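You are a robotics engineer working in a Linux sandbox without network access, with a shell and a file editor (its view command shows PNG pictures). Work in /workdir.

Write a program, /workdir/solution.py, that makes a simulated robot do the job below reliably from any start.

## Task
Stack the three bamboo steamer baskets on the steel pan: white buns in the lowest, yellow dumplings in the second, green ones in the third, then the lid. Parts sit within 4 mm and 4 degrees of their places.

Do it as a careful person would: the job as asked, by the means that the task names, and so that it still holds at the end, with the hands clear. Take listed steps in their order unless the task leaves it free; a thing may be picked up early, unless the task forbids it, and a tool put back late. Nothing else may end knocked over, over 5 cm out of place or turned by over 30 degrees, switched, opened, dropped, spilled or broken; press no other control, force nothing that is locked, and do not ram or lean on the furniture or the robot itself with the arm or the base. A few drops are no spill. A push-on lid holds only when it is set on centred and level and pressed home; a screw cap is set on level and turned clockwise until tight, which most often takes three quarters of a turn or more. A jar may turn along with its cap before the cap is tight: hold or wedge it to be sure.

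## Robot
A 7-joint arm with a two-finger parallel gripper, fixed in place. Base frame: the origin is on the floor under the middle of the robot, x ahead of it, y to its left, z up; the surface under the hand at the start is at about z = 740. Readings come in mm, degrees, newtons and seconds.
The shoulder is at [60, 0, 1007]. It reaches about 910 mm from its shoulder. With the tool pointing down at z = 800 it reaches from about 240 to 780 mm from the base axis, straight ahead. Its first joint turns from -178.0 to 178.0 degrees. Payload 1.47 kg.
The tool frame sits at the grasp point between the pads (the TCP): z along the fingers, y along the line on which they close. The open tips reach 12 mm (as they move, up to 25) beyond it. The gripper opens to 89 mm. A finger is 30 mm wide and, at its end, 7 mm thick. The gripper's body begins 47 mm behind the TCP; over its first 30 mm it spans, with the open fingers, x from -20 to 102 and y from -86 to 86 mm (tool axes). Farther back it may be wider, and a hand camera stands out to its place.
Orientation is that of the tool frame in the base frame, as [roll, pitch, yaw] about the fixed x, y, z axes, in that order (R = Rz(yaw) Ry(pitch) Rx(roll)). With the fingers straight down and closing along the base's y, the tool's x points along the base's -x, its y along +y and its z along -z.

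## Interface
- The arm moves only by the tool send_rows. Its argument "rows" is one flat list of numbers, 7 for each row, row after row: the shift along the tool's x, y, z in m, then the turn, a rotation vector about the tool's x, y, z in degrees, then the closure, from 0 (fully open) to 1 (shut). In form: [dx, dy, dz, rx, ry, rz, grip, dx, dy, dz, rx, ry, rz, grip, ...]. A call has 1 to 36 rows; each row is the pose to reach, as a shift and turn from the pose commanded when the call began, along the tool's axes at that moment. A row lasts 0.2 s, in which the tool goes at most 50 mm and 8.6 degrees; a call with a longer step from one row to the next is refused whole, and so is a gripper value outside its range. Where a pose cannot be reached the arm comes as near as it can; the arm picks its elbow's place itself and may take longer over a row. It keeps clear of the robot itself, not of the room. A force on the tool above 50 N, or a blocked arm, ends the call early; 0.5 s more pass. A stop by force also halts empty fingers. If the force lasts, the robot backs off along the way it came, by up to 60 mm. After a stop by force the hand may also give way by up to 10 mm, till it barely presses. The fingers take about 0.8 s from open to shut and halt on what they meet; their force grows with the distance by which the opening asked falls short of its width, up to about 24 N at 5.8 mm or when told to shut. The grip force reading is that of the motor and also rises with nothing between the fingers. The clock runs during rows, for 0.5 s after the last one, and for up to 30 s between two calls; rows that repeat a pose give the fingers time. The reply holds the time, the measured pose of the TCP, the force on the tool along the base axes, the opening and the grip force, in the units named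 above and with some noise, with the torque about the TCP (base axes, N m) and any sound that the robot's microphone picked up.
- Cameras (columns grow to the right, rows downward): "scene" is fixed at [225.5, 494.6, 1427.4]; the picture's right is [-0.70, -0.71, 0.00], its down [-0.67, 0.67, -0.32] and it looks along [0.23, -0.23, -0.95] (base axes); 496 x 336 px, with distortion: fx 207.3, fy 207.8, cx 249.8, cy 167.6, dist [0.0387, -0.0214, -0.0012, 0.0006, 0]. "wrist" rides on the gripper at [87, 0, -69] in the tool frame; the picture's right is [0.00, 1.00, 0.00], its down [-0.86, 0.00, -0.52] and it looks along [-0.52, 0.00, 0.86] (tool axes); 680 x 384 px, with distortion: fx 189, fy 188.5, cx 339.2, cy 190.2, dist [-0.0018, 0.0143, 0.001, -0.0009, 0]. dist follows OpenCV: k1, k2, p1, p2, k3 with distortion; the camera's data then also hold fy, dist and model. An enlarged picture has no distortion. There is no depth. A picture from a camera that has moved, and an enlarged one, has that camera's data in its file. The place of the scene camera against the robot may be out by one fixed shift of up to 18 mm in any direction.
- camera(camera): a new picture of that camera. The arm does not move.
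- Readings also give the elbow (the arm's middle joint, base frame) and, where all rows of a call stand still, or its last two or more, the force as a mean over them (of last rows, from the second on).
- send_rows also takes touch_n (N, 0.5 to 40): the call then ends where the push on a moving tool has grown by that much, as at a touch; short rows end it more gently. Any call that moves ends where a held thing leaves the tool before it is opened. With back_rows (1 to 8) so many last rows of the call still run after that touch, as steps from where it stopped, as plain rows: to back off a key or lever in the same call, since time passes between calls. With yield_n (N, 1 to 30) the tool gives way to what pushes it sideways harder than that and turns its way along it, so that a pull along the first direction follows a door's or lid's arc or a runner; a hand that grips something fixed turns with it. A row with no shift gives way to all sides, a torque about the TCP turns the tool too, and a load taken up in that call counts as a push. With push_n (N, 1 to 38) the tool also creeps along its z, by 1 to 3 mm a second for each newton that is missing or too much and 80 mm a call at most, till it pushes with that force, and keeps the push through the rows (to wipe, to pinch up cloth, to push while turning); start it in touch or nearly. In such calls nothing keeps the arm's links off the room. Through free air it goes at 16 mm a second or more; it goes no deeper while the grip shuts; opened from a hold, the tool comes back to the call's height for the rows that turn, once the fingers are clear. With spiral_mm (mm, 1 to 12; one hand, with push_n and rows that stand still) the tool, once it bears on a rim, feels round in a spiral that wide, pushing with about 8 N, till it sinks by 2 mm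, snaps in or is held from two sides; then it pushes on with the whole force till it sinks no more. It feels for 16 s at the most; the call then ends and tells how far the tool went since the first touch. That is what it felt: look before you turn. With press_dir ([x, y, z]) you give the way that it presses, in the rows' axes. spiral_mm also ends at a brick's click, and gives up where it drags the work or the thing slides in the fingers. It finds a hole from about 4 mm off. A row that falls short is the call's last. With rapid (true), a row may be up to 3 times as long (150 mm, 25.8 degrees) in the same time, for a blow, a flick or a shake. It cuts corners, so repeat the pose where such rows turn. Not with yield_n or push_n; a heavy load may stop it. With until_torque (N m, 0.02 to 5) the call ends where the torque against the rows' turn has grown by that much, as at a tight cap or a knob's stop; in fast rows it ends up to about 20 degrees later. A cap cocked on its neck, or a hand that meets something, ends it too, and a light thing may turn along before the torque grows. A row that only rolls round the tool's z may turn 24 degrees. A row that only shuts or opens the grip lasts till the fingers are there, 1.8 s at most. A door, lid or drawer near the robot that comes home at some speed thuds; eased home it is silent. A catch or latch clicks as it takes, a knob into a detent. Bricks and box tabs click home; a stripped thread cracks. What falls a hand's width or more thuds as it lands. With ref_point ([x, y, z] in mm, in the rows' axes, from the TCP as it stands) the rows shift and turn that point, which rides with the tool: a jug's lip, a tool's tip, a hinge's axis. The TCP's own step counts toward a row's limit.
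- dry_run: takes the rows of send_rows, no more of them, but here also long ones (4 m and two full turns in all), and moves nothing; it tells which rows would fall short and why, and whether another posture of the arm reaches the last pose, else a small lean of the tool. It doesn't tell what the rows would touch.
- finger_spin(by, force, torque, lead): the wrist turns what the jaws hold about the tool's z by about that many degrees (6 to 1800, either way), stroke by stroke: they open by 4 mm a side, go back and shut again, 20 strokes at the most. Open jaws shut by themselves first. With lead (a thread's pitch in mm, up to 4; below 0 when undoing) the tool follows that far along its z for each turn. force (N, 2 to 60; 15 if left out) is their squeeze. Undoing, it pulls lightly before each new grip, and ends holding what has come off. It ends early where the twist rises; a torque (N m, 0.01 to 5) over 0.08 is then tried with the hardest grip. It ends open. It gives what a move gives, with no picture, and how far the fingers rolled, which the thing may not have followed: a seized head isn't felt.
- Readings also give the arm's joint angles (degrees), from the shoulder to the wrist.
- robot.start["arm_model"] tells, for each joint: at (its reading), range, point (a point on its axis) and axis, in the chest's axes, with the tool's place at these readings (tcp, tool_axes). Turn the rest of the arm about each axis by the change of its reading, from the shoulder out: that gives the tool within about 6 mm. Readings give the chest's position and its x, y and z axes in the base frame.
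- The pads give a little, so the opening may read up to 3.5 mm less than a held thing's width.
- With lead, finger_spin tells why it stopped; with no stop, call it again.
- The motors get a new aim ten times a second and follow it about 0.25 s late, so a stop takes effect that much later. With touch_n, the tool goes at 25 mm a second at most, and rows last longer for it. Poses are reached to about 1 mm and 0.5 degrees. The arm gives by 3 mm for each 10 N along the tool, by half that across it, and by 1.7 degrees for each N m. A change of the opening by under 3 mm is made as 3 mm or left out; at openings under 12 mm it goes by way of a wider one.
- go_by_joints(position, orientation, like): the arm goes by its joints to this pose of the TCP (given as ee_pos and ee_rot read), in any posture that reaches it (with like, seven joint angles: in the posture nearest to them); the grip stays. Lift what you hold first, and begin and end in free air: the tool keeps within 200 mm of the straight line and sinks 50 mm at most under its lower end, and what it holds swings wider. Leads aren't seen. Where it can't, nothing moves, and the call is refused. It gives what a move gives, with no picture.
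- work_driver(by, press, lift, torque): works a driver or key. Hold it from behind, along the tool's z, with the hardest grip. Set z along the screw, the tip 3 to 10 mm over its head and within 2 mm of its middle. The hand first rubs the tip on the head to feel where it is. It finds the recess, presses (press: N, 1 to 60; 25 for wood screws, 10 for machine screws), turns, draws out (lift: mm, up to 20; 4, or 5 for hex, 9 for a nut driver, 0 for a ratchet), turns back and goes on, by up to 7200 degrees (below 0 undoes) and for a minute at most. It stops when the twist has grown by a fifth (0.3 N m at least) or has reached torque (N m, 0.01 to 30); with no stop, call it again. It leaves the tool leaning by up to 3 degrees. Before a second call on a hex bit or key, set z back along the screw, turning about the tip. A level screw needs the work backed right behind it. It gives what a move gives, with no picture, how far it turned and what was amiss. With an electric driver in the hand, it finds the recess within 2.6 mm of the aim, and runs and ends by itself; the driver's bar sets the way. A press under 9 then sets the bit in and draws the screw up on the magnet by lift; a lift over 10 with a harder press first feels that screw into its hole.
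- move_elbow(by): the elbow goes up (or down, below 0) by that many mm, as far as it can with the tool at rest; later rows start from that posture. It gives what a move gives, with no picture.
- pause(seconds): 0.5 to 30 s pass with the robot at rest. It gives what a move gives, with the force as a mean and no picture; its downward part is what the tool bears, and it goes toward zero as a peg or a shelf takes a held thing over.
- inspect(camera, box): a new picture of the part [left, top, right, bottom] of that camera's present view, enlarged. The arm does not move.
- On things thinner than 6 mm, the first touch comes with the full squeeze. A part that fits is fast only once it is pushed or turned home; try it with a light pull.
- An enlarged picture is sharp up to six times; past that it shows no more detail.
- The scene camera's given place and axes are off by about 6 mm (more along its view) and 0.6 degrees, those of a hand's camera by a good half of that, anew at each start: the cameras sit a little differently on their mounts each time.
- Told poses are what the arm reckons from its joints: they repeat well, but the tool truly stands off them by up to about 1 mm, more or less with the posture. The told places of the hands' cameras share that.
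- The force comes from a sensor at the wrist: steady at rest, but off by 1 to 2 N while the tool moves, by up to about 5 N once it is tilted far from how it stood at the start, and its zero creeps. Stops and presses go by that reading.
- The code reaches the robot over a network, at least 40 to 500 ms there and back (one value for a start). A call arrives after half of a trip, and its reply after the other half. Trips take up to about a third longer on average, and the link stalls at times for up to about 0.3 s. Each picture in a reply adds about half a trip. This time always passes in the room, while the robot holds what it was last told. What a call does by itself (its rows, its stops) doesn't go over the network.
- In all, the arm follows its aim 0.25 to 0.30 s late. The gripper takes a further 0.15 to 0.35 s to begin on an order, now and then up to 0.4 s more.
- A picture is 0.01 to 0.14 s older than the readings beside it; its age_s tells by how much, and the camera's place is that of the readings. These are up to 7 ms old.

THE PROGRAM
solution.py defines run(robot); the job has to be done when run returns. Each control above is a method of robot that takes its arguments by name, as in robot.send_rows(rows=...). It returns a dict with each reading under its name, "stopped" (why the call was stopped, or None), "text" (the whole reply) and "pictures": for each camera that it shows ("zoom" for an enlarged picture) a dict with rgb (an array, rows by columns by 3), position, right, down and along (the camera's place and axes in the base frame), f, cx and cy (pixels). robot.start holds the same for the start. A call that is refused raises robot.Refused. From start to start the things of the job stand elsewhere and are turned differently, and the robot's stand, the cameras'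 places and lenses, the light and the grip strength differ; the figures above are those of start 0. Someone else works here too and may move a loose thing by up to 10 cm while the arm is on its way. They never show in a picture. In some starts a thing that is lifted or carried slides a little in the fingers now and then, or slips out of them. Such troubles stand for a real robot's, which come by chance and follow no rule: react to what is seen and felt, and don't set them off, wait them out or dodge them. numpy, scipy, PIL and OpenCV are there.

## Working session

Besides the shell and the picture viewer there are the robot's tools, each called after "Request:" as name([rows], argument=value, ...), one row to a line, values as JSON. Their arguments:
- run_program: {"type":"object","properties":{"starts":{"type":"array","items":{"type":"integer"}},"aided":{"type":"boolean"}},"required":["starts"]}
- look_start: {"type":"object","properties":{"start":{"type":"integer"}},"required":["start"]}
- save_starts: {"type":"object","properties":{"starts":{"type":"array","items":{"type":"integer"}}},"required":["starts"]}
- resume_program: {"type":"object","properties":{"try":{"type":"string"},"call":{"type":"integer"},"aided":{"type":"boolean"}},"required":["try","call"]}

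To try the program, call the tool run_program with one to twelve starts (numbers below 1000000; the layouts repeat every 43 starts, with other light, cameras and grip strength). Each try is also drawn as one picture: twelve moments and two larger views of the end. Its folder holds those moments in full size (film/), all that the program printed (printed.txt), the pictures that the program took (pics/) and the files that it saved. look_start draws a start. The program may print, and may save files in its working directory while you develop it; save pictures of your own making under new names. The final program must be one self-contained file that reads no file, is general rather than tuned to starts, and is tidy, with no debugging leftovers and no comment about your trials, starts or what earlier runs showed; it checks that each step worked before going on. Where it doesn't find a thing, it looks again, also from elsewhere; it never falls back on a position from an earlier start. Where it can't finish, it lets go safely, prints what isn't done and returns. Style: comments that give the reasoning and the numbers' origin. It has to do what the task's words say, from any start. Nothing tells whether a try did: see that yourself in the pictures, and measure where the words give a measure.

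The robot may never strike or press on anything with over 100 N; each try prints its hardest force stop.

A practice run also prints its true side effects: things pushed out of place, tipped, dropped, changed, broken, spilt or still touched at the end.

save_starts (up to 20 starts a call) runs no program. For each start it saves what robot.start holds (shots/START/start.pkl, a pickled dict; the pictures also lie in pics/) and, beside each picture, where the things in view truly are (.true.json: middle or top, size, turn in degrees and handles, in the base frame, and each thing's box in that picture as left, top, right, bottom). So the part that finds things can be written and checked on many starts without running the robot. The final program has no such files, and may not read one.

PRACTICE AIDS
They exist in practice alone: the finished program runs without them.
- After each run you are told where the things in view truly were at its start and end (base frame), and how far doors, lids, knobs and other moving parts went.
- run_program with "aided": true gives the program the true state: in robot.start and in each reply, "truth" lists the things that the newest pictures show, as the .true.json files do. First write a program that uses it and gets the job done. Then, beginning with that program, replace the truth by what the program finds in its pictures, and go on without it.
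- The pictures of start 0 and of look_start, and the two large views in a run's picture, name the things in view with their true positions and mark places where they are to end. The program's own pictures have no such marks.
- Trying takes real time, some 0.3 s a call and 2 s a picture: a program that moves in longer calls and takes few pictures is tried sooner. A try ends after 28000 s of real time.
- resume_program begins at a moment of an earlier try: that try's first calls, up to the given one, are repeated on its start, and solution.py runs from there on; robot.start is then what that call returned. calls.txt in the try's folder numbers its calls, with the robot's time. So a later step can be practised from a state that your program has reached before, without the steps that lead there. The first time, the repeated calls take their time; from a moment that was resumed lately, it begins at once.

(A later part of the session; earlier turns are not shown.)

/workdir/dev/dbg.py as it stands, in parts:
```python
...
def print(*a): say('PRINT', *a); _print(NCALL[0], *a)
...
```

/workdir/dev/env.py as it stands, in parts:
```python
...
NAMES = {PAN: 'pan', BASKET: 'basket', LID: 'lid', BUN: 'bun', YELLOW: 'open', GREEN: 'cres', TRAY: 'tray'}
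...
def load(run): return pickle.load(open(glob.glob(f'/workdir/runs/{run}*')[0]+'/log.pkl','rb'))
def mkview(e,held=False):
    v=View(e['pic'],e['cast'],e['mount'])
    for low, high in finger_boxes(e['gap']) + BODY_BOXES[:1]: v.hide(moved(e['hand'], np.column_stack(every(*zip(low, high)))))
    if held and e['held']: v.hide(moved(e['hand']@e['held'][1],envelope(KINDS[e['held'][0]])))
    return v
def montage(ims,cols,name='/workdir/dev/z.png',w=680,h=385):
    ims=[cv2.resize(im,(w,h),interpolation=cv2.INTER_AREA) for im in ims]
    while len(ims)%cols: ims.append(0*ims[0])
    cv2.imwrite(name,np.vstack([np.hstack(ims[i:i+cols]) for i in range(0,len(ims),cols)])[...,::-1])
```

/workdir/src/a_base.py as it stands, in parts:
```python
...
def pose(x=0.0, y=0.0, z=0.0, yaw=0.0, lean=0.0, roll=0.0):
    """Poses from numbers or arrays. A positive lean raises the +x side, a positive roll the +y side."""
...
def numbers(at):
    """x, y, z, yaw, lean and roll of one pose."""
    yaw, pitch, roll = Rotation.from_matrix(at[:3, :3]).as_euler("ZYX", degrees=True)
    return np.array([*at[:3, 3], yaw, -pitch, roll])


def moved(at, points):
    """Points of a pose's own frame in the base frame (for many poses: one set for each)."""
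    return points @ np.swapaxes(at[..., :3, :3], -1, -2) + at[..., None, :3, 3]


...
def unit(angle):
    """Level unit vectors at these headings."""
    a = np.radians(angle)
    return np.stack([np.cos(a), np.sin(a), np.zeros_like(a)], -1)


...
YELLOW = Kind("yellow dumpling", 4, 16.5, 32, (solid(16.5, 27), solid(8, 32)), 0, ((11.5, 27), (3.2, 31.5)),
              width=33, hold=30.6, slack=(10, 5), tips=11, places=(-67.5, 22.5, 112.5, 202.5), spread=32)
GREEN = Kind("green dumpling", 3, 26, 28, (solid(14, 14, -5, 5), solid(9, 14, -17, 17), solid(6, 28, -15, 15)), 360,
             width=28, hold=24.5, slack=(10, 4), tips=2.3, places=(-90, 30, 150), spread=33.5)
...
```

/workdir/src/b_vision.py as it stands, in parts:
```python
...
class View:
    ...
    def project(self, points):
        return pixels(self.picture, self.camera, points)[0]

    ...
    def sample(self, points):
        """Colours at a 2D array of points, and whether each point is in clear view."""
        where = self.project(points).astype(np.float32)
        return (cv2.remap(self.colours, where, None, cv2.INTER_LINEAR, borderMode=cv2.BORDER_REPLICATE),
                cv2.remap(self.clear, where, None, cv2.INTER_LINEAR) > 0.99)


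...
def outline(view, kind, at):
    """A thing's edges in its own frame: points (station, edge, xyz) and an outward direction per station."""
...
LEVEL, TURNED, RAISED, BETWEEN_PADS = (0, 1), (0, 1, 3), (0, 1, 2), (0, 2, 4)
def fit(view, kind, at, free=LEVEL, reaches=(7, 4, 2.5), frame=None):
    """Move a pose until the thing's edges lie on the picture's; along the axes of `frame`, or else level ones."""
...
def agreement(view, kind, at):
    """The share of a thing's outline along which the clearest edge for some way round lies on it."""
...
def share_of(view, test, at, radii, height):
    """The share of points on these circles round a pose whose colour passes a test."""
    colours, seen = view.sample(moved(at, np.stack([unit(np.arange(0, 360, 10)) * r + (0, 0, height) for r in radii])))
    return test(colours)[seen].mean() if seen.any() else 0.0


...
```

```bash
cd /workdir; cat src/c_arm.py src/d_plan.py
```

```text
# ---------------------------------------------------------------- the arm

def hand_pose(reply):
    at = np.eye(4)
    at[:3] = np.column_stack([Rotation.from_euler("xyz", reply["ee_rot"], degrees=True).as_matrix(), reply["ee_pos"]])
    return at @ TOOL


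class Arm:
    """Moves the hand and keeps track of where it is. A path is an array with the `numbers` of its poses."""

    # The hand's own frame puts the wrist joint 247 mm over the TCP and 76 mm to the side of it,
    # and upper arm and forearm stretch to 648.8 mm (from the arm's model).
    WRIST_UP, WRIST_SIDE, STRETCH_LIMITS = 247, 76, (190, 640)
    TWIST_LIMIT = 155    # the last joint turns by 175 either way; a lean takes up some of that

    def __init__(self, robot):
        start = robot.start
        self.robot, self.asked_gap = robot, OPEN
        self.shoulder = start["chest position"] + np.dot(start["arm_model"]["point"][0], start["chest axes"])
        self.note(start)

    def note(self, reply, aim=None):
        """Rows count from the pose last commanded. It is known only from the aim and the reading: take their mean."""
        self.reply, self.gap = reply, reply["finger_gap"]
        self.at = self.measured = hand_pose(reply)
        if aim is not None and not reply["stopped"] and self.distance_to(aim) < 3:
            self.at = aim @ pose(*numbers(np.linalg.inv(aim) @ self.measured) / 2)

    def distance_to(self, at):
        return np.linalg.norm((self.measured - at)[:3, 3])

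    def heading(self, at):
        offset = at[..., :3, 3] - self.shoulder
        return np.degrees(np.arctan2(offset[..., 1], offset[..., 0]))

    def twist(self, hands):
        """How far the last joint is from its middle, where the camera is on the side away from the robot."""
        return wrap(yaw_of(hands) - self.heading(hands))

    def stretch(self, hands):
        """The distance from the shoulder to the wrist joint."""
        up = hands[..., :3, 2]
        offset = hands[..., :3, 3] + self.WRIST_UP * up - self.shoulder
        along = (offset * up).sum(-1)
        return np.hypot(along, np.linalg.norm(offset - along[..., None] * up, axis=-1) - self.WRIST_SIDE)

    def out_of_reach(self, hands):
        stretch = self.stretch(hands)
        return np.abs(stretch - np.clip(stretch, *self.STRETCH_LIMITS))

    def line(self, goal, pivot=(0, 0, 0)):
        """The path to a pose on which the hand's point `pivot` goes straight and the last joint stays in its range."""
        ends, joint = np.array([numbers(self.at), numbers(goal)]), self.reply["joint angles"][6]
        ends[:, 3] = (self.heading(self.at) - joint + wrap(self.twist(self.at) + joint),
                      self.heading(goal) + self.twist(goal))
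        path = np.linspace(*ends, 41)
        swing = pose(0, 0, 0, *path[:, 3:].T)[:, :3, :3] @ pivot
        path[:, :3] += np.linspace(swing[0], swing[-1], len(path)) - swing
        return path

    def send(self, poses, **options):
        """One row for each pose. Tells why the call was stopped, if it was."""
        steps = np.linalg.inv(self.at @ TOOL) @ poses @ TOOL
        turns = Rotation.from_matrix(steps[:, :3, :3]).as_rotvec(degrees=True)
        rows = np.column_stack([steps[:, :3, 3] / 1000, turns, np.full(len(poses), 1 - self.asked_gap / OPEN)])
        self.note(self.robot.send_rows(rows=rows.ravel().tolist(), **options), poses[-1])
        return self.reply["stopped"]

    def follow(self, legs, pace):
        """Go along these paths at up to `pace` mm and 7 degrees a row, easing in and out of each."""
        calls = [[]]
        for path in legs:
            steps = np.diff(path, axis=0)
            rows = np.r_[0, np.cumsum(np.maximum(np.linalg.norm(steps[:, :3], axis=1) / pace,
                                                 np.linalg.norm(steps[:, 3:], axis=1) / 7))]
            if rows[-1] < 0.005:
                continue
            # A call's turn has to stay under half a circle, so long paths go in pieces.
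            marks = np.linspace(0, rows[-1], int(rows[-1] / 20) + 2)
            for low, high in zip(marks, marks[1:]):
                speeds = np.convolve(np.ones(int(high - low) + 1), np.ones(3))
                at = low + (high - low) * np.r_[np.cumsum(speeds) / speeds.sum(), 1]
                if len(calls[-1]) + len(at) > 36 or (low > 0 and calls[-1]):
                    calls.append([])
                calls[-1] += list(pose(*(np.interp(at, rows, column) for column in path.T)))
        for poses in filter(None, calls):
            if self.send(np.array(poses)):
                raise Again(self.reply["stopped"])

    def feel_down(self, goal, force):
        """Creep to a pose close by, stopping at a touch. Tells by how much the hand stayed above it."""
        path = self.line(goal)
        # A stop takes effect a row late, and the arm presses with 3 N more for each mm: hence the short rows.
        count = min(int(self.distance_to(goal) / 2.2) + 1, 35)
        shares = np.r_[1:count + 1, count] / count
        self.send(pose(*(path[0] + shares[:, None] * (path[-1] - path[0])).T), touch_n=force)
        return self.measured[2, 3] - goal[2, 3]

    def rise(self, by):
        self.follow([self.line(raised(self.at, by))], 15)

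    def grip(self, gap):
        """Set the opening. On soft food the fingers can hunt for a second or two: wait until they have settled."""
        self.asked_gap = gap
        for _ in range(4):
            if not self.send(np.array([self.at] * 2)) and (gap == 0 or abs(self.gap - gap) < 1.5):
                return


class Eyes:
    """The wrist camera."""

    def __init__(self, robot, arm):
        self.robot, self.arm, self.lens = robot, arm, robot.start["pictures"]["wrist"]
        self.on_hand = np.linalg.inv(arm.measured) @ camera_pose(self.lens)
        self.cast, self.mount = None, np.eye(4)

    def view(self, point=None, half=0):
        """A picture of all that is in view, or an enlarged one of what lies within `half` of a point."""
        if point is None:
            picture = self.robot.camera(camera="wrist")["pictures"]["wrist"]
        else:
            ring = point + half * unit(np.arange(0, 360, 15))
            where = pixels(self.lens, self.arm.measured @ self.on_hand, ring)[0]
            size = np.array(self.lens["rgb"].shape[1::-1])
            low = np.clip(where.min(0), 0, size - 40)
            box = np.r_[low, np.clip(where.max(0), low + 40, size)]
            picture = self.robot.inspect(camera="wrist", box=[int(edge) for edge in box])["pictures"]["zoom"]
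        if self.cast is None:
            self.cast = colour_cast(picture)
        view = View(picture, self.cast, self.mount)
        for low, high in finger_boxes(self.arm.gap) + BODY_BOXES[:1]:
            view.hide(moved(self.arm.measured, np.column_stack(every(*zip(low, high)))))
        return view

    def calibrate(self, sightings, dots):
        """Find how the camera sits on the hand from pictures of the same dots, taken with the hand turned.

        `sightings` holds a picture, the dots' numbers and their pixels for each pose. Tells the typical miss.
        """
        def misses(x):
            mount, shifts = pose(*x[:6]), x[7:7 + 2 * len(dots)].reshape(-1, 2)
            points = dots + np.column_stack([shifts, np.full(len(dots), x[6])])
            out = []
            for picture, which, seen in sightings:
                expected, depth = pixels(picture, camera_pose(picture) @ mount, points[which])
                out.append((expected - seen) * depth[:, None] / picture["f"])
            # Each miss is scaled by its likely size: 0.4 mm for a dot, 3 mm and 0.25 degrees for the mount.
            return np.r_[np.vstack(out).ravel() / 0.4, x[:3] / 3, x[3:6] / 0.25, x[6] / 0.5]
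        solved = least_squares(misses, np.zeros(7 + 2 * len(dots)), loss="soft_l1", f_scale=2)
        self.mount = pose(*solved.x[:6])
        return 0.4 * np.percentile(np.abs(solved.fun[:-7]), 70)


# ---------------------------------------------------------------- planning

def grips(kind):
    """Ways to hold a thing: the hand's poses in the thing's frame, and a cost for each."""
    up = pose(z=tip_length(kind.hold))
    if kind is BASKET:
        # Anywhere on the wall, with the camera to either side. A lean turns about the middle of the pads.
        around, side, lean = every(np.arange(0, 360, 10), (-90, 90), (-10, 0, 10, 20, 30))
        x, y, _ = WALL_MIDDLE * unit(around).T
        half = (kind.height - kind.tips) / 2
        return pose(x, y, kind.tips + half, around + side, lean) @ raised(up, -half), (lean / 12) ** 2
    if kind is LID:
        yaw, lean, roll, shift = every(np.arange(0, 360, 15), (0, 7, 14, 21), [0], [0])
    elif kind is GREEN:
        yaw, lean, roll, shift = every((0, 180), (-6, 0, 6), (-8, 0, 8), (-3, 0, 3))
    else:
        yaw, lean, roll, shift = every([0], (-5, 0, 5, 10, 15, 20, 25), [0], (-3, 0, 3))
    # A tilt lowers one corner of the fingertips, so the hand stays higher by that much.
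    z = kind.tips + 14 * np.abs(np.sin(np.radians(lean))) + 16 * np.abs(np.sin(np.radians(roll)))
    cost = (lean / (4 if kind is GREEN else 12)) ** 2 + (roll / 3) ** 2 + (shift / 4) ** 2
    return pose(yaw=yaw) @ pose(shift, 0, z, 0, lean, roll) @ up, cost


def settings(kind, places):
    """Poses in which a thing may be let go at these places (in the frame of its seat), and a cost for each."""
    if kind not in FOODS:
        # One that cannot be turned right in this grip is set on as it comes, and turned in a second grip.
        yaw = np.arange(0, 360, 30)
        return pose(yaw=yaw), 30.0 * (yaw % kind.period != 0)
    # Food may be let go a little tilted, which gains reach or keeps the fingers off the wall. It settles flat.
    if kind is GREEN:
        place, yaw, lean, roll = every(places, [90], (-6, 0, 6), (0, -4, -7, -10))
    else:
        place, yaw, lean, roll = every(places, np.arange(0, 360, 15), (-10, -5, 0, 5), [0])
    x, y, _ = kind.spread * unit(place).T
    z = 0.8 + 0.7 * kind.radius * np.abs(np.sin(np.radians(lean))) + 14 * np.abs(np.sin(np.radians(roll)))
    return pose(x, y, z, place + yaw, lean, roll), (lean / 5) ** 2 + (roll / 7) ** 2


class Room:
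    """What is known to stand on the counter, and the ways that this leaves open for the hand."""

    def __init__(self, arm):
        self.arm = arm
        self.loose = []     # things that stand by themselves
        self.stack = []     # the pan and the parts that sit well on it, from the bottom up
        self.on_top = []    # what rests on the stack and belongs to the step in hand
        # Walls and the leaflet are not mapped. The hand keeps within the outline of the robot's own place,
        # its own at the start and all things seen, and so stays off them.
        self.free = np.vstack([arm.shoulder + 200 * unit(np.arange(0, 360, 30)), moved(arm.measured, hand_points(OPEN)[1])])
        self.widen(self.free)

    def widen(self, points):
        hull = ConvexHull(np.vstack([self.free, points])[:, :2])
        self.free, self.borders = np.vstack([self.free, points])[hull.vertices], hull.equations

    def outside(self, points):
        return np.maximum((points[..., :2] @ self.borders[:, :2].T + self.borders[:, 2]).max(-1), 0)

    def of(self, kind):
        return [thing for thing in self.loose if thing.kind is kind]

    def add(self, thing):
        """Whatever was on the map in its place is this same thing, or has gone."""
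        def group(kind):
            return kind in FOODS, kind is TRAY
        within = 20 if thing.kind in FOODS else np.inf if thing.kind is TRAY else 100
        self.loose = [other for other in self.loose
                      if group(other.kind) != group(thing.kind) or apart(other.at, thing.at) > within] + [thing]
        corners = np.array([(c.real, c.imag, 0) for c in CORNERS])
        self.widen(moved(thing.at, corners if thing.kind is TRAY else envelope(thing.kind)))

    def on_tray(self, at):
        return any((np.abs((np.linalg.inv(tray.at) @ at)[:2, 3]) < TRAY_HALF).all() for tray in self.of(TRAY))

    def solids(self, points, without=None, margin=30):
        """The solids that come near these points."""
        rows = np.vstack([np.array([solid(0, 0)], complex)] +
                         [thing.solids() for thing in self.loose + self.stack + self.on_top if thing is not without])
        points = points.reshape(-1, 3)
        near = (np.maximum(*distances(points[::len(points) // 1500 + 1], rows)) < margin).any(0)
        near[0] = True
        return rows[near]

    def clearance(self, points, without):
        solids = self.solids(points, without)
        return np.concatenate([np.maximum(*distances(part, solids)).min((1, 2))
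                               for part in np.array_split(points, len(points) // 200 + 1)])

    def awkwardness(self, hands, gap, via=(), without=None):
        """A cost for each hand pose, endless where the arm cannot take it or the poses `via` that lead to it."""
        cost = 0.5 * (self.arm.twist(hands) / 150) ** 2
        for at in (hands, *via):
            cost += 0.5 * (np.maximum(self.arm.stretch(at) - 600, 0) / 40) ** 2
            cost[(self.arm.out_of_reach(at) > 0) | (np.abs(self.arm.twist(at)) > Arm.TWIST_LIMIT)] = np.inf
        possible = np.isfinite(cost)
        if possible.any():
            slim, bulk = (moved(hands[possible], points) for points in hand_points(gap))
            # The fingers should have 6 mm of room and the bulk of the hand 14.
            cost[possible] += ((np.maximum(6 - self.clearance(slim, without), 0) / 2) ** 2
                               + (np.maximum(14 - self.clearance(bulk, without), 0) / 5) ** 2
                               + (self.outside(bulk).max(1) / 15) ** 2)
        return cost

    def route(self, goal, cargo):
        """Three legs to a pose: straight up, across over everything, straight down.

        `cargo` holds the points of what is carried, in the hand's frame.
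        """
        arm = self.arm
        slim, bulk = hand_points(max(arm.gap, arm.asked_gap))
        points = np.vstack([slim[::3], bulk, cargo])
        line = arm.line(goal, cargo.mean(0) if len(cargo) else np.zeros(3))
        inward = -unit(arm.heading(pose(*line.T))) * np.sin(np.linspace(0, np.pi, len(line)))[:, None] ** 0.7
        options = []
        for bow in (0, 40, 80, 160, -60):
            path = line.copy()
            path[:, :3] += bow * inward
            swept = moved(pose(*path.T), points)
            beside, over = distances(swept, self.solids(swept * (1, 1, 0)))
            # 12 mm over all that is within 20, and over anything loose that may have been moved into the way.
            lift = np.maximum(np.where(beside < 20, 12 - over, 0).max((1, 2)), COUNTER + 69 - swept[..., 2].min(1))
            gone = np.r_[0, np.cumsum(np.linalg.norm(np.diff(swept[..., :2], axis=0), axis=2).max(1))]
            # Heights change no steeper than 1 to 1, so the cargo stays low as long as it can.
            path[:, 2] = (path[:, 2] + np.maximum(lift, 0) - np.abs(gone - gone[:, None])).max(1)
            outside = self.outside(swept).max(1)
            options.append((arm.out_of_reach(pose(*path.T)).max() + outside.max() - outside[[0, -1]].max()
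                            + abs(bow) / 20, path))
        path = min(options, key=lambda option: option[0])[1]
        return np.array([line[0], path[0]]), path, np.array([path[-1], line[-1]])
```

```bash
cd /workdir; cat src/e_job.py
```

```text
# ---------------------------------------------------------------- the job

class Job:
    SPARE_TRIES = 7      # for each step, on top of one for each thing
    HOVER = 18           # between the fingertips or the held thing and what they are about to go down on
    CLOSE, HIGH = 190, 320   # the camera's height over what it looks at

    def __init__(self, robot):
        self.robot, self.arm = robot, Arm(robot)
        self.eyes, self.room = Eyes(robot, self.arm), Room(self.arm)
        self.held = None    # the thing in the hand, with its pose in the hand's frame
        self.origin = None  # the hand's pose where that thing was gripped
        self.steps = [kind for food in FOODS for kind in (BASKET, food)] + [LID]

    def build(self):
        self.survey()
        while self.steps:
            self.do_step(self.steps[0])
            self.steps.pop(0)

    # ------------------------------------------------ getting about and looking

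    def travel(self, goal):
        cargo = moved(self.held.at, envelope(self.held.kind)) if self.held else np.zeros((0, 3))
        self.arm.follow(self.room.route(goal, cargo), 25 if self.held else 35)
        if self.arm.distance_to(goal) > 5:
            raise Again("the hand did not get there")

    def look_down(self, point, height):
        """Bring the camera over a point, or as near to that as there is reach and room, with the fingers aside."""
        heading = self.arm.heading(pose(*point))
        turn, lean, back, higher = every(np.arange(-90, 91, 30), (14, 24), (0, 30, 60, 120, 200), (0, 60, 120))
        hands = pose(yaw=heading + turn, lean=lean)
        hands[:, :3, 3] = (point + np.outer(height + higher, (0, 0, 1)) - np.outer(back, unit(heading))
                           - hands[:, :3, :3] @ self.eyes.on_hand[:3, 3])
        cost = (self.room.awkwardness(hands, OPEN) + (back / 20) ** 2 + (higher / 40) ** 2 + lean / 20
                + np.abs(self.arm.twist(hands) - self.arm.twist(self.arm.at)) / 300)
        if not np.isfinite(cost.min()):
            raise Again("that spot cannot be looked at")
        self.arm.asked_gap = OPEN
        self.travel(hands[cost.argmin()])

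    def view(self, point=None, half=0, past_stack=True):
        """A view in which the held thing and, if the look goes past it, the stack count as hidden parts."""
        view = self.eyes.view(point, half)
        if self.held:
            view.hide(moved(self.arm.measured @ self.held.at, envelope(self.held.kind)))
        for part in self.room.stack[1:] if past_stack else ():
            view.hide(moved(part.at, envelope(part.kind)))
        return view

    def notice(self, view, kind, point, half):
        """Put the loose things of a kind that show round a point on the map, and give them."""
        room, seen = self.room, []
        for at in find(view, kind, (*point[:2], COUNTER + TRAY_FLOOR * (kind in FOODS)), half):
            if kind in FOODS and not room.on_tray(at):
                at = refind(view, kind, raised(at, -TRAY_FLOOR))
            elif kind not in FOODS and view.grain(at[:3, 3]) > 1 and all(apart(at, t.at) > 12 for t in room.of(kind)):
                # From afar one round thing is easily taken for another, so a new one is checked enlarged.
                at = refind(self.view(at[:3, 3] + (0, 0, kind.height), 110), kind, at, 0.72)
            if at is not None and all(apart(at, part.at) > 60 for part in room.stack):
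                seen.append(Thing(kind, at))
                room.add(seen[-1])
        # With more on the map than there can be, those that failed to show have been moved.
        missed = [thing for thing in room.of(kind) if thing not in seen and apart(thing.at, pose(*point)) < half]
        for thing in missed[:max(len(room.of(kind)) - self.left(kind), 0)]:
            room.loose.remove(thing)
        return seen

    def left(self, kind):
        """How many things of a kind are not on the stack."""
        if kind in FOODS and kind not in self.steps:
            return 0
        return kind.count - sum(thing.kind is kind for thing in self.room.stack + self.room.on_top)

    def notice_food(self, point):
        """From above a point: put the tray and the food round it on the map."""
        view = self.view(point, 200)
        tray = find_tray(view, (*point[:2], COUNTER), 260)
        if tray is not None:
            self.room.add(Thing(TRAY, tray))
        return [thing for kind in FOODS if self.left(kind) for thing in self.notice(view, kind, point, 190)]

    def scan(self, point, for_food):
        """Map all that shows from high over a point of the counter."""
        self.look_down(point, self.HIGH)
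        view = self.view()
        tray = find_tray(view, point, 500)
        if tray is not None:
            self.room.add(Thing(TRAY, tray))
        for kind in (PAN, LID, BASKET):
            if self.left(kind):
                self.notice(view, kind, point, 450)
        if for_food:
            self.notice_food(point)

    def spots(self, near):
        """Points all over the known part of the counter, from this one outwards."""
        x, y = every(np.arange(-900, 901, 50), np.arange(-900, 901, 50))
        grid, visited = np.column_stack([x + self.arm.shoulder[0], y + self.arm.shoulder[1], COUNTER + 0 * x]), []
        distance = np.hypot(x, y)
        while True:
            options = grid[(self.room.outside(grid) == 0) & (distance > 330)]
            for spot in visited:
                options = options[np.linalg.norm(options - spot, axis=1) > 180]
            if not len(options):
                return
            visited.append(options[np.linalg.norm(options[:, :2] - near[:2], axis=1).argmin()])
            yield visited[-1]

    def search(self, kind, near, least=1):
        """Look from one spot after another until so many things of a kind are on the map."""
        for spot in self.spots(near):
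            if len(self.room.of(kind)) >= least:
                return
            try:
                self.scan(spot, kind in FOODS)
            except Again as why:
                print(f"Looking for a {kind.name}: {why}")
        if not self.room.of(kind):
            raise Trouble(f"no {kind.name} is to be seen")

    def fetch(self, kind):
        """A loose thing of this kind, freshly seen from above; the farthest first, as it needs the best place."""
        near = self.room.stack[0].at[:3, 3] if self.room.stack else self.arm.at[:3, 3]
        for _ in range(6):
            self.search(kind, near)
            thing = max(self.room.of(kind), key=lambda thing: apart(thing.at, pose(*self.arm.shoulder)))
            near = thing.at[:3, 3]
            if kind in FOODS:
                point = self.room.of(TRAY)[0].at[:3, 3] if self.room.on_tray(thing.at) else near
                self.look_down(point, self.HIGH)
                seen = [other for other in self.notice_food(point) if other.kind is kind]
                if seen:
                    return max(seen, key=lambda thing: apart(thing.at, pose(*self.arm.shoulder)))
            else:
                point = near + (0, 0, kind.rings[0][1])
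                self.look_down(point, self.CLOSE)
                view = self.view(point, 125)
                for found in self.notice(view, kind, point, 25):
                    found.at = with_heading(view, kind, found.at)
                    return found
            if thing in self.room.loose:
                self.room.loose.remove(thing)
            self.scan(np.r_[near[:2], COUNTER], kind in FOODS)
        raise Trouble(f"no {kind.name} shows clearly")

    # ------------------------------------------------ getting ready

    def survey(self):
        """Find everything, beginning where the scene camera shows the blue tray."""
        picture = self.robot.start["pictures"]["scene"]
        plan = Plan(View(picture, colour_cast(picture)), np.r_[self.arm.shoulder[:2], COUNTER], 900, 4)
        patches = plan.blobs(is_blue(plan.colours), 15e3, 80e3)
        point = max(patches, key=len).mean(0) if patches else np.r_[self.arm.at[:2, 3], COUNTER]
        self.room.widen(point + 100 * unit(np.arange(0, 360, 30)))
        self.scan(point, True)
        self.search(YELLOW, point, 3)
        self.calibrate()
        for kind in (PAN, LID, BASKET):
            known = [thing.at[:3, 3] for thing in self.room.loose if thing.kind not in FOODS + (TRAY,)]
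            self.search(kind, np.mean(known or [point], 0), kind.count)
        self.stand_on(self.fetch(PAN))

    def calibrate(self):
        """The camera sits up to 6 mm off its told place. The yellow dumplings' red dots serve as marks to find that."""
        for _ in range(3):
            dots = np.array([thing.at[:3, 3] for thing in self.room.of(YELLOW)]) + (0, 0, DOT_HEIGHT)
            middle = dots.mean(0)
            heading, distance = self.arm.heading(pose(*middle)), apart(pose(*middle), pose(*self.arm.shoulder))
            x, y, _ = self.arm.shoulder + unit(heading) * min(distance, 620)
            sightings = []
            for twist, lean, height in ((-120, 0, 150), (0, 0, 150), (120, 0, 150), (0, 0, 250), (0, 30, 170)):
                self.travel(pose(x, y, COUNTER + height, heading + twist, lean))
                view = self.view(middle, np.linalg.norm(dots - middle, axis=1).max() + 30)
                plan = Plan(view, middle, 160, 0.5)
                found = np.array([blob.mean(0) for blob in plan.blobs(is_dot(plan.colours), 15, 110)]).reshape(-1, 3)
                which, match = np.nonzero(np.linalg.norm(dots[:, None] - found, axis=2) < 20)
                sightings.append((view.picture, which, view.project(found[match])))
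            if all(len(which) for _, which, _ in sightings[:3]) and self.eyes.calibrate(sightings, dots) < 0.7:
                return
            self.scan(np.r_[middle[:2], COUNTER], True)
            self.search(YELLOW, middle)
        print("The camera's calibration is uncertain.")

    def stand_on(self, pan):
        """Make the pan the foot of the stack. The leaflet draws it with its -y handle towards the cook."""
        if (np.linalg.inv(pan.at) @ pose(*self.arm.shoulder))[1, 3] > 0:
            pan.at = pan.at @ pose(yaw=180)
        self.room.loose.remove(pan)
        self.room.stack = [pan]

    # ------------------------------------------------ the stack

    def seat(self, kind):
        """The frame in which a thing's places on the stack are given."""
        pan, top = self.room.stack[0], self.room.stack[-1]
        if kind in FOODS:
            return pose(*top.at[:3, 3] + (0, 0, BASKET_FLOOR), yaw_of(pan.at))
        # Up to 1 mm of the play in each joint is used to keep the stack on the pan's axis.
        xy = top.at[:2, 3] + (pan.at - top.at)[:2, 3] / max(apart(pan.at, top.at), 1)
        return pose(*xy, top.at[2, 3] + top.kind.height - NEST, yaw_of(pan.at))

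    def rim(self):
        top = self.room.stack[-1]
        return top.at[:3, 3] + (0, 0, top.kind.height)

    def track_stack(self, view):
        """Measure the stack's top anew. Tells whether it shows where it was."""
        top = self.room.stack[-1]
        at = refind(view, top.kind, top.at)
        if at is None or apart(at, top.at) > 6:
            return False
        self.shift_stack(at[:3, 3] - top.at[:3, 3])
        return True

    def shift_stack(self, by):
        for thing in self.room.stack + self.room.on_top:
            thing.at = pose(*by) @ thing.at

    def recover_stack(self):
        """Find the stack again after it has been moved."""
        top = self.room.stack[-1]
        for spot in self.spots(self.rim()):
            self.look_down(np.r_[spot[:2], self.rim()[2]], 260)
            for at in find(self.view(past_stack=False), top.kind, np.r_[spot[:2], top.at[2, 3]], 160):
                self.shift_stack(at[:3, 3] - top.at[:3, 3])
                pan = self.room.stack[0]
                self.look_down(moved(pan.at, np.array([[0, -90, PAN.height]]))[0], self.CLOSE + 50)
                yaw = yaw_of(with_heading(self.view(pan.at[:3, 3], 140), PAN, pan.at))
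                pan.at = pan.at @ pose(yaw=wrap(yaw - yaw_of(pan.at), 180))
                return
        raise Trouble("the stack is not to be seen")

    def review(self, kind):
        """Look down on the stack and note the things of this step that rest on it."""
        self.room.on_top = self.room.on_top if kind in FOODS else self.room.on_top[:1]
        for _ in range(3):
            self.look_down(self.rim() + (0, 0, 0 if kind in FOODS else 40), self.CLOSE)
            view = self.view(self.rim(), 125, past_stack=False)
            if kind not in FOODS:
                for at in find(view, kind, self.seat(kind)[:3, 3], 20):
                    self.room.on_top = [Thing(kind, with_heading(view, kind, fit(view, kind, at, RAISED, (4, 2.5))))]
                    return
            if self.track_stack(view):
                found = find(view, kind, self.seat(kind)[:3, 3], 45) if kind in FOODS else []
                self.room.on_top = [Thing(kind, at) for at in found if apart(at, self.seat(kind)) < 55]
                return
            self.recover_stack()
        raise Trouble("the top of the stack does not show clearly")

    def miss(self, thing, place):
        """How far a thing is from a place, as a share of the 4 mm and 4 degrees allowed."""
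        kind = thing.kind
        goal = self.seat(kind) @ pose(*kind.spread * unit(place), place + 90 * (kind is GREEN))
        turn = abs(wrap(yaw_of(thing.at) - yaw_of(goal), kind.period)) if kind.period else 0
        return max(np.linalg.norm((thing.at - goal)[:3, 3]), turn) / 4

    def do_step(self, kind):
        """Bring things of a kind to the stack, and put right those that sit badly, until all its places are filled."""
        tries = len(kind.places) + self.SPARE_TRIES
        for attempt in range(tries + 1):
            try:
                self.review(kind)
                # A margin is kept for the camera's own error, until the tries run short.
                allowed = 0.75 if attempt < tries - 3 else 1
                free = [p for p in kind.places if all(self.miss(thing, p) > allowed for thing in self.room.on_top)]
                astray = [t for t in self.room.on_top if all(self.miss(t, p) > allowed for p in kind.places)]
                if not free:
                    if kind not in FOODS:
                        part = self.room.on_top.pop()
                        self.room.stack.append(Thing(kind, pose(*part.at[:2, 3], self.seat(kind)[2, 3], yaw_of(part.at))))
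                    self.room.on_top = []
                    return
                if attempt < tries:
                    self.take(astray[0] if astray else self.fetch(kind), free)
                    self.put(free)
            except Again as why:
                print(f"{kind.name}: {why}; trying again")
                self.let_go()
        raise Trouble(f"the {kind.name} does not get into its place")

    # ------------------------------------------------ taking and putting

    def staging(self, kind, hands):
        """Where the hand waits before it goes down. A basket or the lid would hide the stack, so it stays back."""
        if kind in FOODS:
            return raised(hands, BASKET.height - BASKET_FLOOR + self.HOVER)
        back = np.broadcast_to(np.eye(4), hands.shape).copy()
        back[..., :3, 3] = -50 * unit(yaw_of(hands)) + (0, 0, NEST + self.HOVER)
        return back @ hands

    def putting_costs(self, kind, places, ways, without=None):
        """The settings at these places, and the cost of each setting (rows) in each way of holding (columns)."""
        own, cost = settings(kind, places)
        hands = (self.seat(kind) @ own)[:, None] @ ways
        via = self.staging(kind, hands)
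        over = raised(hands, (via - hands)[..., 2, 3])
        return own, cost[:, None] + self.room.awkwardness(hands, kind.width + kind.slack[-1], (via, over), without)

    def take(self, thing, places):
        """Grip a thing in the way that suits both its place and the one that it is going to."""
        kind, room, arm = thing.kind, self.room, self.arm
        ways, cost = grips(kind)
        turns = pose(yaw=[0] if kind.period else np.arange(0, 360, 15))
        hands = (thing.at @ turns)[:, None] @ ways
        lift = max(kind.height, BASKET.height - BASKET_FLOOR if thing in room.on_top else 0) - kind.tips + self.HOVER
        taking = np.array([room.awkwardness(hands, kind.width + slack, [raised(hands, lift)], thing) + 1.5 * i
                           for i, slack in enumerate(kind.slack)])
        total = taking + cost + self.putting_costs(kind, places, ways, thing)[1].min(0)
        opening, turn, way = np.unravel_index(total.argmin(), total.shape)
        if not total.min() < 150:
            raise Trouble(f"there is no way to grip the {kind.name}")
        hand = hands[turn, way]
        arm.asked_gap = kind.width + kind.slack[opening]
        self.travel(raised(hand, lift))
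        if thing in room.loose:
            # A last look, from the posture of the grip: someone may have moved it while the arm was on its way.
            view = self.view(thing.at[:3, 3] + (0, 0, kind.height / 2), kind.radius + 25)
            at = refind(view, kind, thing.at)
            if at is None or apart(at, thing.at) > 6 or abs(wrap(yaw_of(at) - yaw_of(thing.at))) > 8:
                raise Again("it is no longer where it was")
            hand = at @ turns[turn] @ ways[way]
            self.travel(raised(hand, lift))
        if arm.feel_down(hand, 2.5) > 2.5:
            raise Again("the fingers met something on the way down")
        arm.grip(kind.hold)
        for things in (room.loose, room.on_top):
            if thing in things:
                things.remove(thing)
        self.held, self.origin = Thing(kind, np.linalg.inv(ways[way])), arm.at
        if kind not in FOODS and abs(arm.gap - kind.width) > 3.5:
            raise Again("the fingers did not close on it")

    def check_hold(self):
        """Make sure that the thing is still in the hand, and measure how a basket or the lid hangs in it."""
        kind, hand = self.held.kind, self.arm.measured
        at = hand @ self.held.at
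        view = self.eyes.view(None if kind not in FOODS else at[:3, 3] + (0, 0, kind.height / 2), 50)
        if not (looks_like(view, kind, at) if kind in FOODS else abs(self.arm.gap - kind.width) < 3.5):
            self.held = None
            raise Again("it is not in the fingers")
        if kind not in FOODS:
            slid = fit(view, kind, at, BETWEEN_PADS, frame=hand)
            if agreement(view, kind, slid) > 0.5 and (np.linalg.norm((slid - at)[:3, 3]) > 2.5 or tilt_of(np.linalg.inv(at) @ slid) > 2):
                self.held.at = np.linalg.inv(hand) @ slid

    def put(self, places):
        """Set the held thing down in the best of these places."""
        kind, arm = self.held.kind, self.arm
        for _ in range(4):
            own, cost = self.putting_costs(kind, places, np.linalg.inv(self.held.at)[None])
            if not cost.min() < 150:
                raise Again("its place cannot be reached in this grip")

            def goal():
                return self.seat(kind) @ own[cost.argmin()] @ np.linalg.inv(self.held.at)
            planned = goal()
            self.travel(self.staging(kind, planned))
            self.check_hold()
            if not self.track_stack(self.view(self.rim(), 95, past_stack=False)):
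                raise Again("the stack is no longer where it was")
            if apart(goal(), planned) < 6:
                break
        hand = goal()
        arm.follow([arm.line(raised(hand, self.staging(kind, hand)[2, 3] - hand[2, 3]))], 15)
        # Food is let go just over the slats. A basket or the lid goes down until it bears.
        beyond = 0 if kind in FOODS else 3
        short = arm.feel_down(raised(hand, -beyond), 3) - beyond
        if short > 14:
            raise Again("it met something on the way down")
        self.room.on_top.append(Thing(kind, arm.measured @ self.held.at))
        self.release()

    def release(self):
        kind, self.held = self.held.kind, None
        self.arm.grip(kind.width + kind.slack[-1])
        self.arm.rise(max(kind.height, BASKET.height - BASKET_FLOOR) - kind.tips + self.HOVER)

    def let_go(self):
        """Get the hand empty and free: what it holds goes back to where it was taken from."""
        if self.held:
            thing = Thing(self.held.kind, self.origin @ self.held.at)
            try:
                self.travel(raised(self.origin, 60))
                self.arm.feel_down(self.origin, 3)
            except Again as why:
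                print(f"Putting the {thing.kind.name} back: {why}")
            if thing.at[2, 3] < COUNTER + 10:
                self.room.add(thing)
            self.release()
        else:
            self.arm.rise(50)


def run(robot):
    job = Job(robot)
    try:
        job.build()
        print("Done: the steamer is stacked and closed.")
    except (Trouble, Again, robot.Refused) as why:
        print(f"Stopped: {why}. Not done: {', '.join(kind.name for kind in job.steps)}.")
        job.let_go()
```

```bash
cd /workdir; cat dev/dbg.py dev/env.py dev/show.py dev/sub.py dev/mk.sh
```

```text
# ---- development only
import pickle, time, traceback
np.set_printoptions(precision=1, suppress=True, linewidth=200)
NAMES = {PAN: 'pan', BASKET: 'basket', LID: 'lid', BUN: 'bun', YELLOW: 'open', GREEN: 'cres', TRAY: 'tray'}
LOG = []; TRUTH = [None]; NCALL = [0]; TRACE = []
class Proxy:
    def __init__(s, r): s._r = r; s.start = r.start; s.Refused = r.Refused; TRUTH[0] = r.start.get('truth')
    def __getattr__(s, n):
        f = getattr(s._r, n)
        def g(**k):
            r = f(**k); NCALL[0] += 1
            if r.get('truth') is not None: TRUTH[0] = r['truth']; watch(r['truth'])
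            if r.get('stopped') and 'as much as' not in r['stopped']: say('STOP', r['stopped'], r.get('force'), r.get('finger_gap'))
            if n == 'send_rows' and any(w in r['text'] for w in ('short', 'sound', 'heard', 'thud')): say('TEXT', r['text'].replace('\n', ' | ')[:600])
            return r
        return g
SEEN = []
def watch(T):
    j = JOB[0]
    for t in T:
        if not any(n in t['name'] for n in NAMES.values()): continue
        c = np.array(t['centre'])
        if j and j.held and NAMES[j.held.kind] in t['name'] and np.linalg.norm(c - moved(j.arm.measured @ j.held.at, np.array([[0, 0, j.held.kind.height / 2]]))[0]) < 40: continue
        if j and j.held and NAMES[j.held.kind] in t['name'] and c[2] > 775 and np.linalg.norm(c[:2] - j.room.stack[0].at[:2, 3]) > 200: continue
        if any(u['name'] == t['name'] and np.linalg.norm(c - u['centre']) < 4 and abs(u['tilt'] - t['tilt']) < 5 for u in SEEN): continue
        SEEN.append(t)
        if NCALL[0] > 3 and not (j.held and NAMES[j.held.kind] in t['name']) and (not j.room.stack or t['tilt'] > 2 or np.linalg.norm(c[:2] - j.room.stack[0].at[:2, 3]) > 45 or 'pan' in t['name']): say('NEW', t['name'], t['centre'], 'yaw', t['yaw'], 'tilt', t['tilt'])
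def say(*a): TRACE.append(' '.join(str(x) for x in (NCALL[0],) + a))
def err(kind, at):
    T = [t for t in TRUTH[0] or [] if NAMES[kind] in t['name']]
    if not T: return ''
    c = moved(at, np.array([[0, 0, kind.height / 2]]))[0]
    t = min(T, key=lambda t: np.linalg.norm(c - t['centre']))
    return 'err %s yaw %.1f tilt %.1f/%s' % (c - t['centre'], wrap(yaw_of(at) - t['yaw'], kind.period) if kind.period else 0, tilt_of(at), t['tilt'])
def hook(cls, name, before=None, after=None):
    f = getattr(cls, name)
    def g(s, *a, **k):
        if before: before(s, *a, **k)
        r = f(s, *a, **k)
        if after: after(s, r, *a, **k)
        return r
    setattr(cls, name, g)
def hn(arm): q = numbers(arm.measured); return '%s tw %.0f st %.0f' % (q, arm.twist(arm.measured), arm.stretch(arm.measured))
hook(Eyes, 'view', after=lambda s, v, *a, **k: LOG.append(dict(call=NCALL[0], pic=v.picture, hand=s.arm.measured, gap=s.arm.gap, cast=s.cast, mount=s.mount, truth=TRUTH[0], args=a, held=JOB[0].held and (NAMES[JOB[0].held.kind], JOB[0].held.at), who=[f.name for f in traceback.extract_stack()[-6:-2]])))
hook(Eyes, 'calibrate', after=lambda s, r, si, d: say('cal', [len(x[1]) for x in si], 'miss %.2f' % r, numbers(s.mount).round(2).tolist(), 'cast', (s.cast * 100)))
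hook(Job, 'scan', after=lambda s, r, p, f: say('scan', p, [(NAMES[t.kind], *t.at[:2, 3].round().astype(int).tolist()) for t in s.room.loose]))
hook(Job, 'fetch', after=lambda s, t, k: say('fetch', NAMES[k], numbers(t.at)[:4], err(k, t.at)))
hook(Job, 'review', after=lambda s, r, k: say('review', NAMES[k], 'top', err(s.room.stack[-1].kind, s.room.stack[-1].at), *['\n     miss %.1f %s' % (4 * min(s.miss(t, p) for p in k.places), err(k, t.at)) for t in s.room.on_top]))
hook(Job, 'take', after=lambda s, r, t, p: say('took', NAMES[t.kind], hn(s.arm), 'gap', s.arm.gap, 'F', s.arm.reply['grasp_force']))
hook(Job, 'check_hold', after=lambda s, r: say('hold', s.arm.gap, s.arm.reply['grasp_force'], err(s.held.kind, s.arm.measured @ s.held.at)))
hook(Arm, 'feel_down', after=lambda s, r, g, f: say('  down short %.1f' % r, 'touch' if s.reply['stopped'] else '', s.reply['force'], hn(s), 'xy %.1f' % apart(s.measured, g)))
JOB = [None]
hook(Job, 'build', before=lambda s: JOB.__setitem__(0, s))
_run = run; _print = print
def print(*a): say('PRINT', *a); _print(NCALL[0], *a)
def run(robot):
    t0 = time.time(); c0 = time.process_time()
    try: _run(Proxy(robot))
    except Exception: print(traceback.format_exc())
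    finally:
        _print('calls', NCALL[0], 'pics', len(LOG), 'real %.0f cpu %.0f' % (time.time() - t0, time.process_time() - c0))
        open('trace.txt', 'w').write('\n'.join(TRACE) + '\n'); pickle.dump(LOG, open('log.pkl', 'wb'))
import sys,time,pickle,glob
exec(''.join(open(f'/workdir/src/{n}.py').read() for n in ('a_base','b_vision','c_arm','d_plan','e_job')))
np.set_printoptions(precision=1,suppress=True,linewidth=200)
NAMES = {PAN: 'pan', BASKET: 'basket', LID: 'lid', BUN: 'bun', YELLOW: 'open', GREEN: 'cres', TRAY: 'tray'}
KINDS={v:k for k,v in NAMES.items()}
def load(run): return pickle.load(open(glob.glob(f'/workdir/runs/{run}*')[0]+'/log.pkl','rb'))
def mkview(e,held=False):
    v=View(e['pic'],e['cast'],e['mount'])
    for low, high in finger_boxes(e['gap']) + BODY_BOXES[:1]: v.hide(moved(e['hand'], np.column_stack(every(*zip(low, high)))))
    if held and e['held']: v.hide(moved(e['hand']@e['held'][1],envelope(KINDS[e['held'][0]])))
    return v
def montage(ims,cols,name='/workdir/dev/z.png',w=680,h=385):
    ims=[cv2.resize(im,(w,h),interpolation=cv2.INTER_AREA) for im in ims]
    while len(ims)%cols: ims.append(0*ims[0])
    cv2.imwrite(name,np.vstack([np.hstack(ims[i:i+cols]) for i in range(0,len(ims),cols)])[...,::-1])
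# usage: show.py RUN COLS call...
exec(open('/workdir/dev/env.py').read())
L=load(sys.argv[1]); want=[int(a) for a in sys.argv[3:]]; ims=[]
for e in L:
    if e['call'] in want:
        im=e['pic']['rgb'].copy(); v=mkview(e,True)
        c,_=cv2.findContours((v.clear<.5).astype(np.uint8),cv2.RETR_LIST,cv2.CHAIN_APPROX_SIMPLE); cv2.drawContours(im,c,-1,(0,255,255),1)
        cv2.putText(im,f"{e['call']} {e['who'][-2:]}",(5,20),0,.6,(255,0,0),2); ims.append(im)
cols=int(sys.argv[2]); montage(ims,cols,w=min(680,1400//cols),h=min(680,1400//cols)*385//680)
def sub(path,*pairs):
    s=open(path).read()
    for a,b in pairs:
        assert s.count(a)==1,(path,a,s.count(a))
        s=s.replace(a,b)
    open(path,'w').write(s)
#!/bin/sh
cd /workdir; cat src/a_base.py src/b_vision.py src/c_arm.py src/d_plan.py src/e_job.py > solution.py
[ "$1" = final ] || cat dev/dbg.py >> solution.py
python3 -c "import ast;ast.parse(open('solution.py').read())" && wc -l solution.py
```

```bash
cd /workdir; sed -n '/took yellow\|fetch open/,$p' runs/021_start9*/trace.txt | head -60; python3 dev/show.py 021_start9 3 125 126 133 134 141 142; python3 -c "
exec(open('dev/env.py').read())
L=load('021_start9')
print([(e['call'],e['who'][-2]) for e in L if e['call']>110])"
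```

```text
124 fetch open [172.1 621.8 744.    0. ] err [-1.9  0.8  0. ] yaw 0.0 tilt 0.0/0
126 PRINT yellow dumpling: it is no longer where it was; trying again
129 review open top err [-0.4  0.4  0.5] yaw -0.3 tilt 0.0/0
131 fetch open [172.2 621.6 744.    0. ] err [-1.8  0.6  0. ] yaw 0.0 tilt 0.0/0
133 PRINT yellow dumpling: it is no longer where it was; trying again
136 review open top err [-0.3  0.5  0.5] yaw -0.3 tilt 0.0/0
138 fetch open [171.9 621.5 744.    0. ] err [-2.1  0.5  0. ] yaw 0.0 tilt 0.0/0
140 PRINT yellow dumpling: it is no longer where it was; trying again
143 review open top err [-0.3  0.6  0.5] yaw -0.3 tilt 0.0/0
145 fetch open [171.9 621.5 744.    0. ] err [-2.1  0.5  0. ] yaw 0.0 tilt 0.0/0
147 PRINT yellow dumpling: it is no longer where it was; trying again
150 review open top err [-0.3  0.5  0.5] yaw -0.3 tilt 0.0/0
152 fetch open [172.1 621.8 744.    0. ] err [-1.9  0.8  0. ] yaw 0.0 tilt 0.0/0
154 PRINT yellow dumpling: it is no longer where it was; trying again
157 review open top err [-0.4  0.7  0.5] yaw -0.3 tilt 0.0/0
159 fetch open [171.8 621.7 744.    0. ] err [-2.2  0.7  0. ] yaw 0.0 tilt 0.0/0
161 PRINT yellow dumpling: it is no longer where it was; trying again
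164 review open top err [-0.3  0.9  0.5] yaw -0.3 tilt 0.0/0
166 fetch open [171.9 621.6 744.    0. ] err [-2.1  0.6  0. ] yaw 0.0 tilt 0.0/0
168 PRINT yellow dumpling: it is no longer where it was; trying again
171 review open top err [-0.4  0.9  0.5] yaw -0.3 tilt 0.0/0
173 fetch open [172.2 621.8 744.    0. ] err [-1.8  0.8  0. ] yaw 0.0 tilt 0.0/0
175 PRINT yellow dumpling: it is no longer where it was; trying again
178 review open top err [-0.6  0.6  0.5] yaw -0.3 tilt 0.0/0
180 fetch open [172.  621.7 744.    0. ] err [-2.   0.7  0. ] yaw 0.0 tilt 0.0/0
182 PRINT yellow dumpling: it is no longer where it was; trying again
185 review open top err [-0.4  0.8  0.5] yaw -0.3 tilt 0.0/0
187 fetch open [171.9 621.8 744.    0. ] err [-2.1  0.8  0. ] yaw 0.0 tilt 0.0/0
189 PRINT yellow dumpling: it is no longer where it was; trying again
192 review open top err [-0.2  0.6  0.5] yaw -0.3 tilt 0.0/0
194 fetch open [172.  621.9 744.    0. ] err [-2.   0.9  0. ] yaw 0.0 tilt 0.0/0
196 PRINT yellow dumpling: it is no longer where it was; trying again
199 review open top err [-0.1  0.6  0.5] yaw -0.3 tilt 0.0/0
199 PRINT Stopped: the yellow dumpling does not get into its place. Not done: yellow dumpling, basket, green dumpling, lid.
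[(113, 'g'), (114, 'put'), (120, 'review'), (122, 'review'), (124, 'notice_food'), (126, 'take'), (129, 'review'), (131, 'notice_food'), (133, 'take'), (136, 'review'), (138, 'notice_food'), (140, 'take'), (143, 'review'), (145, 'notice_food'), (147, 'take'), (150, 'review'), (152, 'notice_food'), (154, 'take'), (157, 'review'), (159, 'notice_food'), (161, 'take'), (164, 'review'), (166, 'notice_food'), (168, 'take'), (171, 'review'), (173, 'notice_food'), (175, 'take'), (178, 'review'), (180, 'notice_food'), (182, 'take'), (185, 'review'), (187, 'notice_food'), (189, 'take'), (192, 'review'), (194, 'notice_food'), (196, 'take'), (199, 'review')]
```

```bash
cd /workdir; cat > dev/t5.py <<'EOF'
exec(open('dev/env.py').read())
# hover looks at food: true pose -> refind details
ims=[]
for run in sys.argv[1:]:
    L=load(run)
    for e in L:
        if e['who'][-2]!='take' or not e['truth']: continue
        pt=np.array(e['args'][0]); 
        T=[t for t in e['truth'] if any(n in t['name'] for n in ('bun','open','cres'))]
        if not T: continue
        t=min(T,key=lambda t:np.linalg.norm(pt-t['centre']))
        if np.linalg.norm(pt-t['centre'])>8: continue
        kind=[k for k,n in NAMES.items() if n in t['name']][0]
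        if kind is not YELLOW: continue
        v=mkview(e); at0=pose(*pt[:2],744,t['yaw'])
        at=fit(v,kind,at0,TURNED if kind is GREEN else LEVEL)
        c,seen=v.sample(moved(at,np.stack([unit(np.arange(0,360,10))*r+(0,0,29) for r in (6,8)])))
        print(run,e['call'],NAMES[kind],'err',(at[:2,3]-t['centre'][:2]),'agree %.2f'%agreement(v,kind,at),'pink %.2f'%share_of(v,is_pink,at,(6,8),29),np.median(c[seen],0)*100, 'lean %.0f'%numbers(e['hand'])[4])
        im=e['pic']['rgb'].copy()
        for p in v.project(moved(at,outline(v,kind,at)[0].reshape(-1,3))): cv2.circle(im,tuple(p.astype(int)),1,(0,0,255),-1)
        ims.append(im)
montage(ims[:1]+ims[-5:],3,w=460,h=345)
EOF
python3 dev/t5.py 021_start9 021_start6 021_start18 021_start15 021_start21 021_start33
```

```text
021_start9 126 open err [-2.6  1.5] agree 0.28 pink 1.00 [460.5  21.1   8.1] lean -5
021_start9 133 open err [-3.  -0.6] agree 0.32 pink 1.00 [484.3  21.5   7.2] lean -0
021_start9 140 open err [-2.7  1.3] agree 0.30 pink 1.00 [469.5  21.1   8. ] lean -5
021_start9 147 open err [-2.5  1.4] agree 0.34 pink 1.00 [472.1  20.9   8.1] lean -5
021_start9 154 open err [-3.1 -0.9] agree 0.41 pink 1.00 [487.9  21.4   7. ] lean -0
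021_start9 161 open err [-2.8 -0.7] agree 0.35 pink 1.00 [486.6  21.6   7. ] lean -0
021_start9 168 open err [-3.4 -0.7] agree 0.58 pink 1.00 [484.4  21.4   7.3] lean -0
021_start9 175 open err [-3.1 -0.6] agree 0.35 pink 1.00 [479.2  21.6   7.1] lean 0
021_start9 182 open err [-2.9 -0.7] agree 0.32 pink 1.00 [478.2  21.6   7.1] lean -0
021_start9 189 open err [-2.5  1.6] agree 0.23 pink 1.00 [466.7  21.1   8. ] lean -5
021_start9 196 open err [-2.8  1.6] agree 0.32 pink 1.00 [469.3  20.8   8.2] lean -5
021_start6 146 open err [2. 0.] agree 0.75 pink 1.00 [482.8  21.5   6.8] lean 5
021_start6 162 open err [ 0.9 -1.2] agree 0.47 pink 1.00 [450.7  22.8   9.1] lean 0
021_start6 169 open err [ 1.3 -1.2] agree 0.40 pink 1.00 [442.6  23.3   9.6] lean -0
021_start6 176 open err [ 1.2 -1. ] agree 0.41 pink 1.00 [448.3  23.6   9.3] lean -0
021_start6 183 open err [ 1.2 -0.9] agree 0.40 pink 1.00 [444.8  23.6   9.7] lean -0
021_start6 190 open err [ 1.1 -0.9] agree 0.50 pink 1.00 [447.2  22.9   9.5] lean 0
021_start6 197 open err [ 1.4 -0.3] agree 0.83 pink 1.00 [442.8  23.    9.4] lean -0
021_start6 214 open err [-0.6 -0.1] agree 0.34 pink 1.00 [496.9  16.8   5.9] lean -5
021_start6 221 open err [-0.4 -0.2] agree 0.39 pink 1.00 [497.8  16.6   5.8] lean -5
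021_start6 228 open err [-0.3 -0.5] agree 0.40 pink 1.00 [493.7  16.5   5.7] lean -5
021_start6 235 open err [-0.3 -0.3] agree 0.41 pink 1.00 [497.   16.4   5.8] lean -5
021_start18 123 open err [0.1 1.4] agree 0.63 pink 1.00 [456.9  21.8   7. ] lean 5
021_start18 139 open err [0.3 0.9] agree 0.80 pink 1.00 [457.8  18.8   6.9] lean 15
021_start18 169 open err [-0.3  0.8] agree 0.77 pink 1.00 [440.5  22.7   8.9] lean -5
021_start18 183 open err [0.2 1.2] agree 0.87 pink 1.00 [444.3  23.1   8.5] lean -5
021_start18 196 open err [-0.3  1.2] agree 0.89 pink 1.00 [451.3  22.3   7.8] lean -5
021_start18 213 open err [0.1 0.9] agree 0.84 pink 1.00 [447.6  23.    7.9] lean 10
021_start15 135 open err [ 0.8 -0.5] agree 0.81 pink 1.00 [484.8  21.4   7. ] lean 5
021_start15 152 open err [ 0.4 -1.7] agree 0.79 pink 1.00 [462.4  21.1   6.9] lean -0
021_start15 169 open err [ 0.4 -0.9] agree 0.79 pink 1.00 [480.6  21.    7.2] lean 10
021_start15 186 open err [ 0.2 -0.7] agree 0.88 pink 1.00 [472.9  17.9   5.5] lean 10
021_start21 118 open err [ 0.9 -0.6] agree 0.91 pink 1.00 [517.9  20.2   7.3] lean 5
021_start21 134 open err [ 1.3 -1.2] agree 0.97 pink 1.00 [504.3  21.    7.7] lean 0
021_start21 150 open err [1.6 0.1] agree 0.91 pink 1.00 [511.1  21.4   8.1] lean 0
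021_start21 167 open err [ 0.1 -0.4] agree 0.95 pink 1.00 [521.2  17.    5.9] lean 0
021_start33 133 open err [-0.6  0.7] agree 0.89 pink 1.00 [457.8  22.6   8.9] lean 15
021_start33 149 open err [-0.1  0.3] agree 0.76 pink 1.00 [462.1  23.8  10.5] lean -0
021_start33 165 open err [-0.4  0.5] agree 0.92 pink 1.00 [467.7  23.4   8. ] lean -0
021_start33 182 open err [-0.3  0.8] agree 0.96 pink 1.00 [462.7  19.8   8.1] lean 20
```

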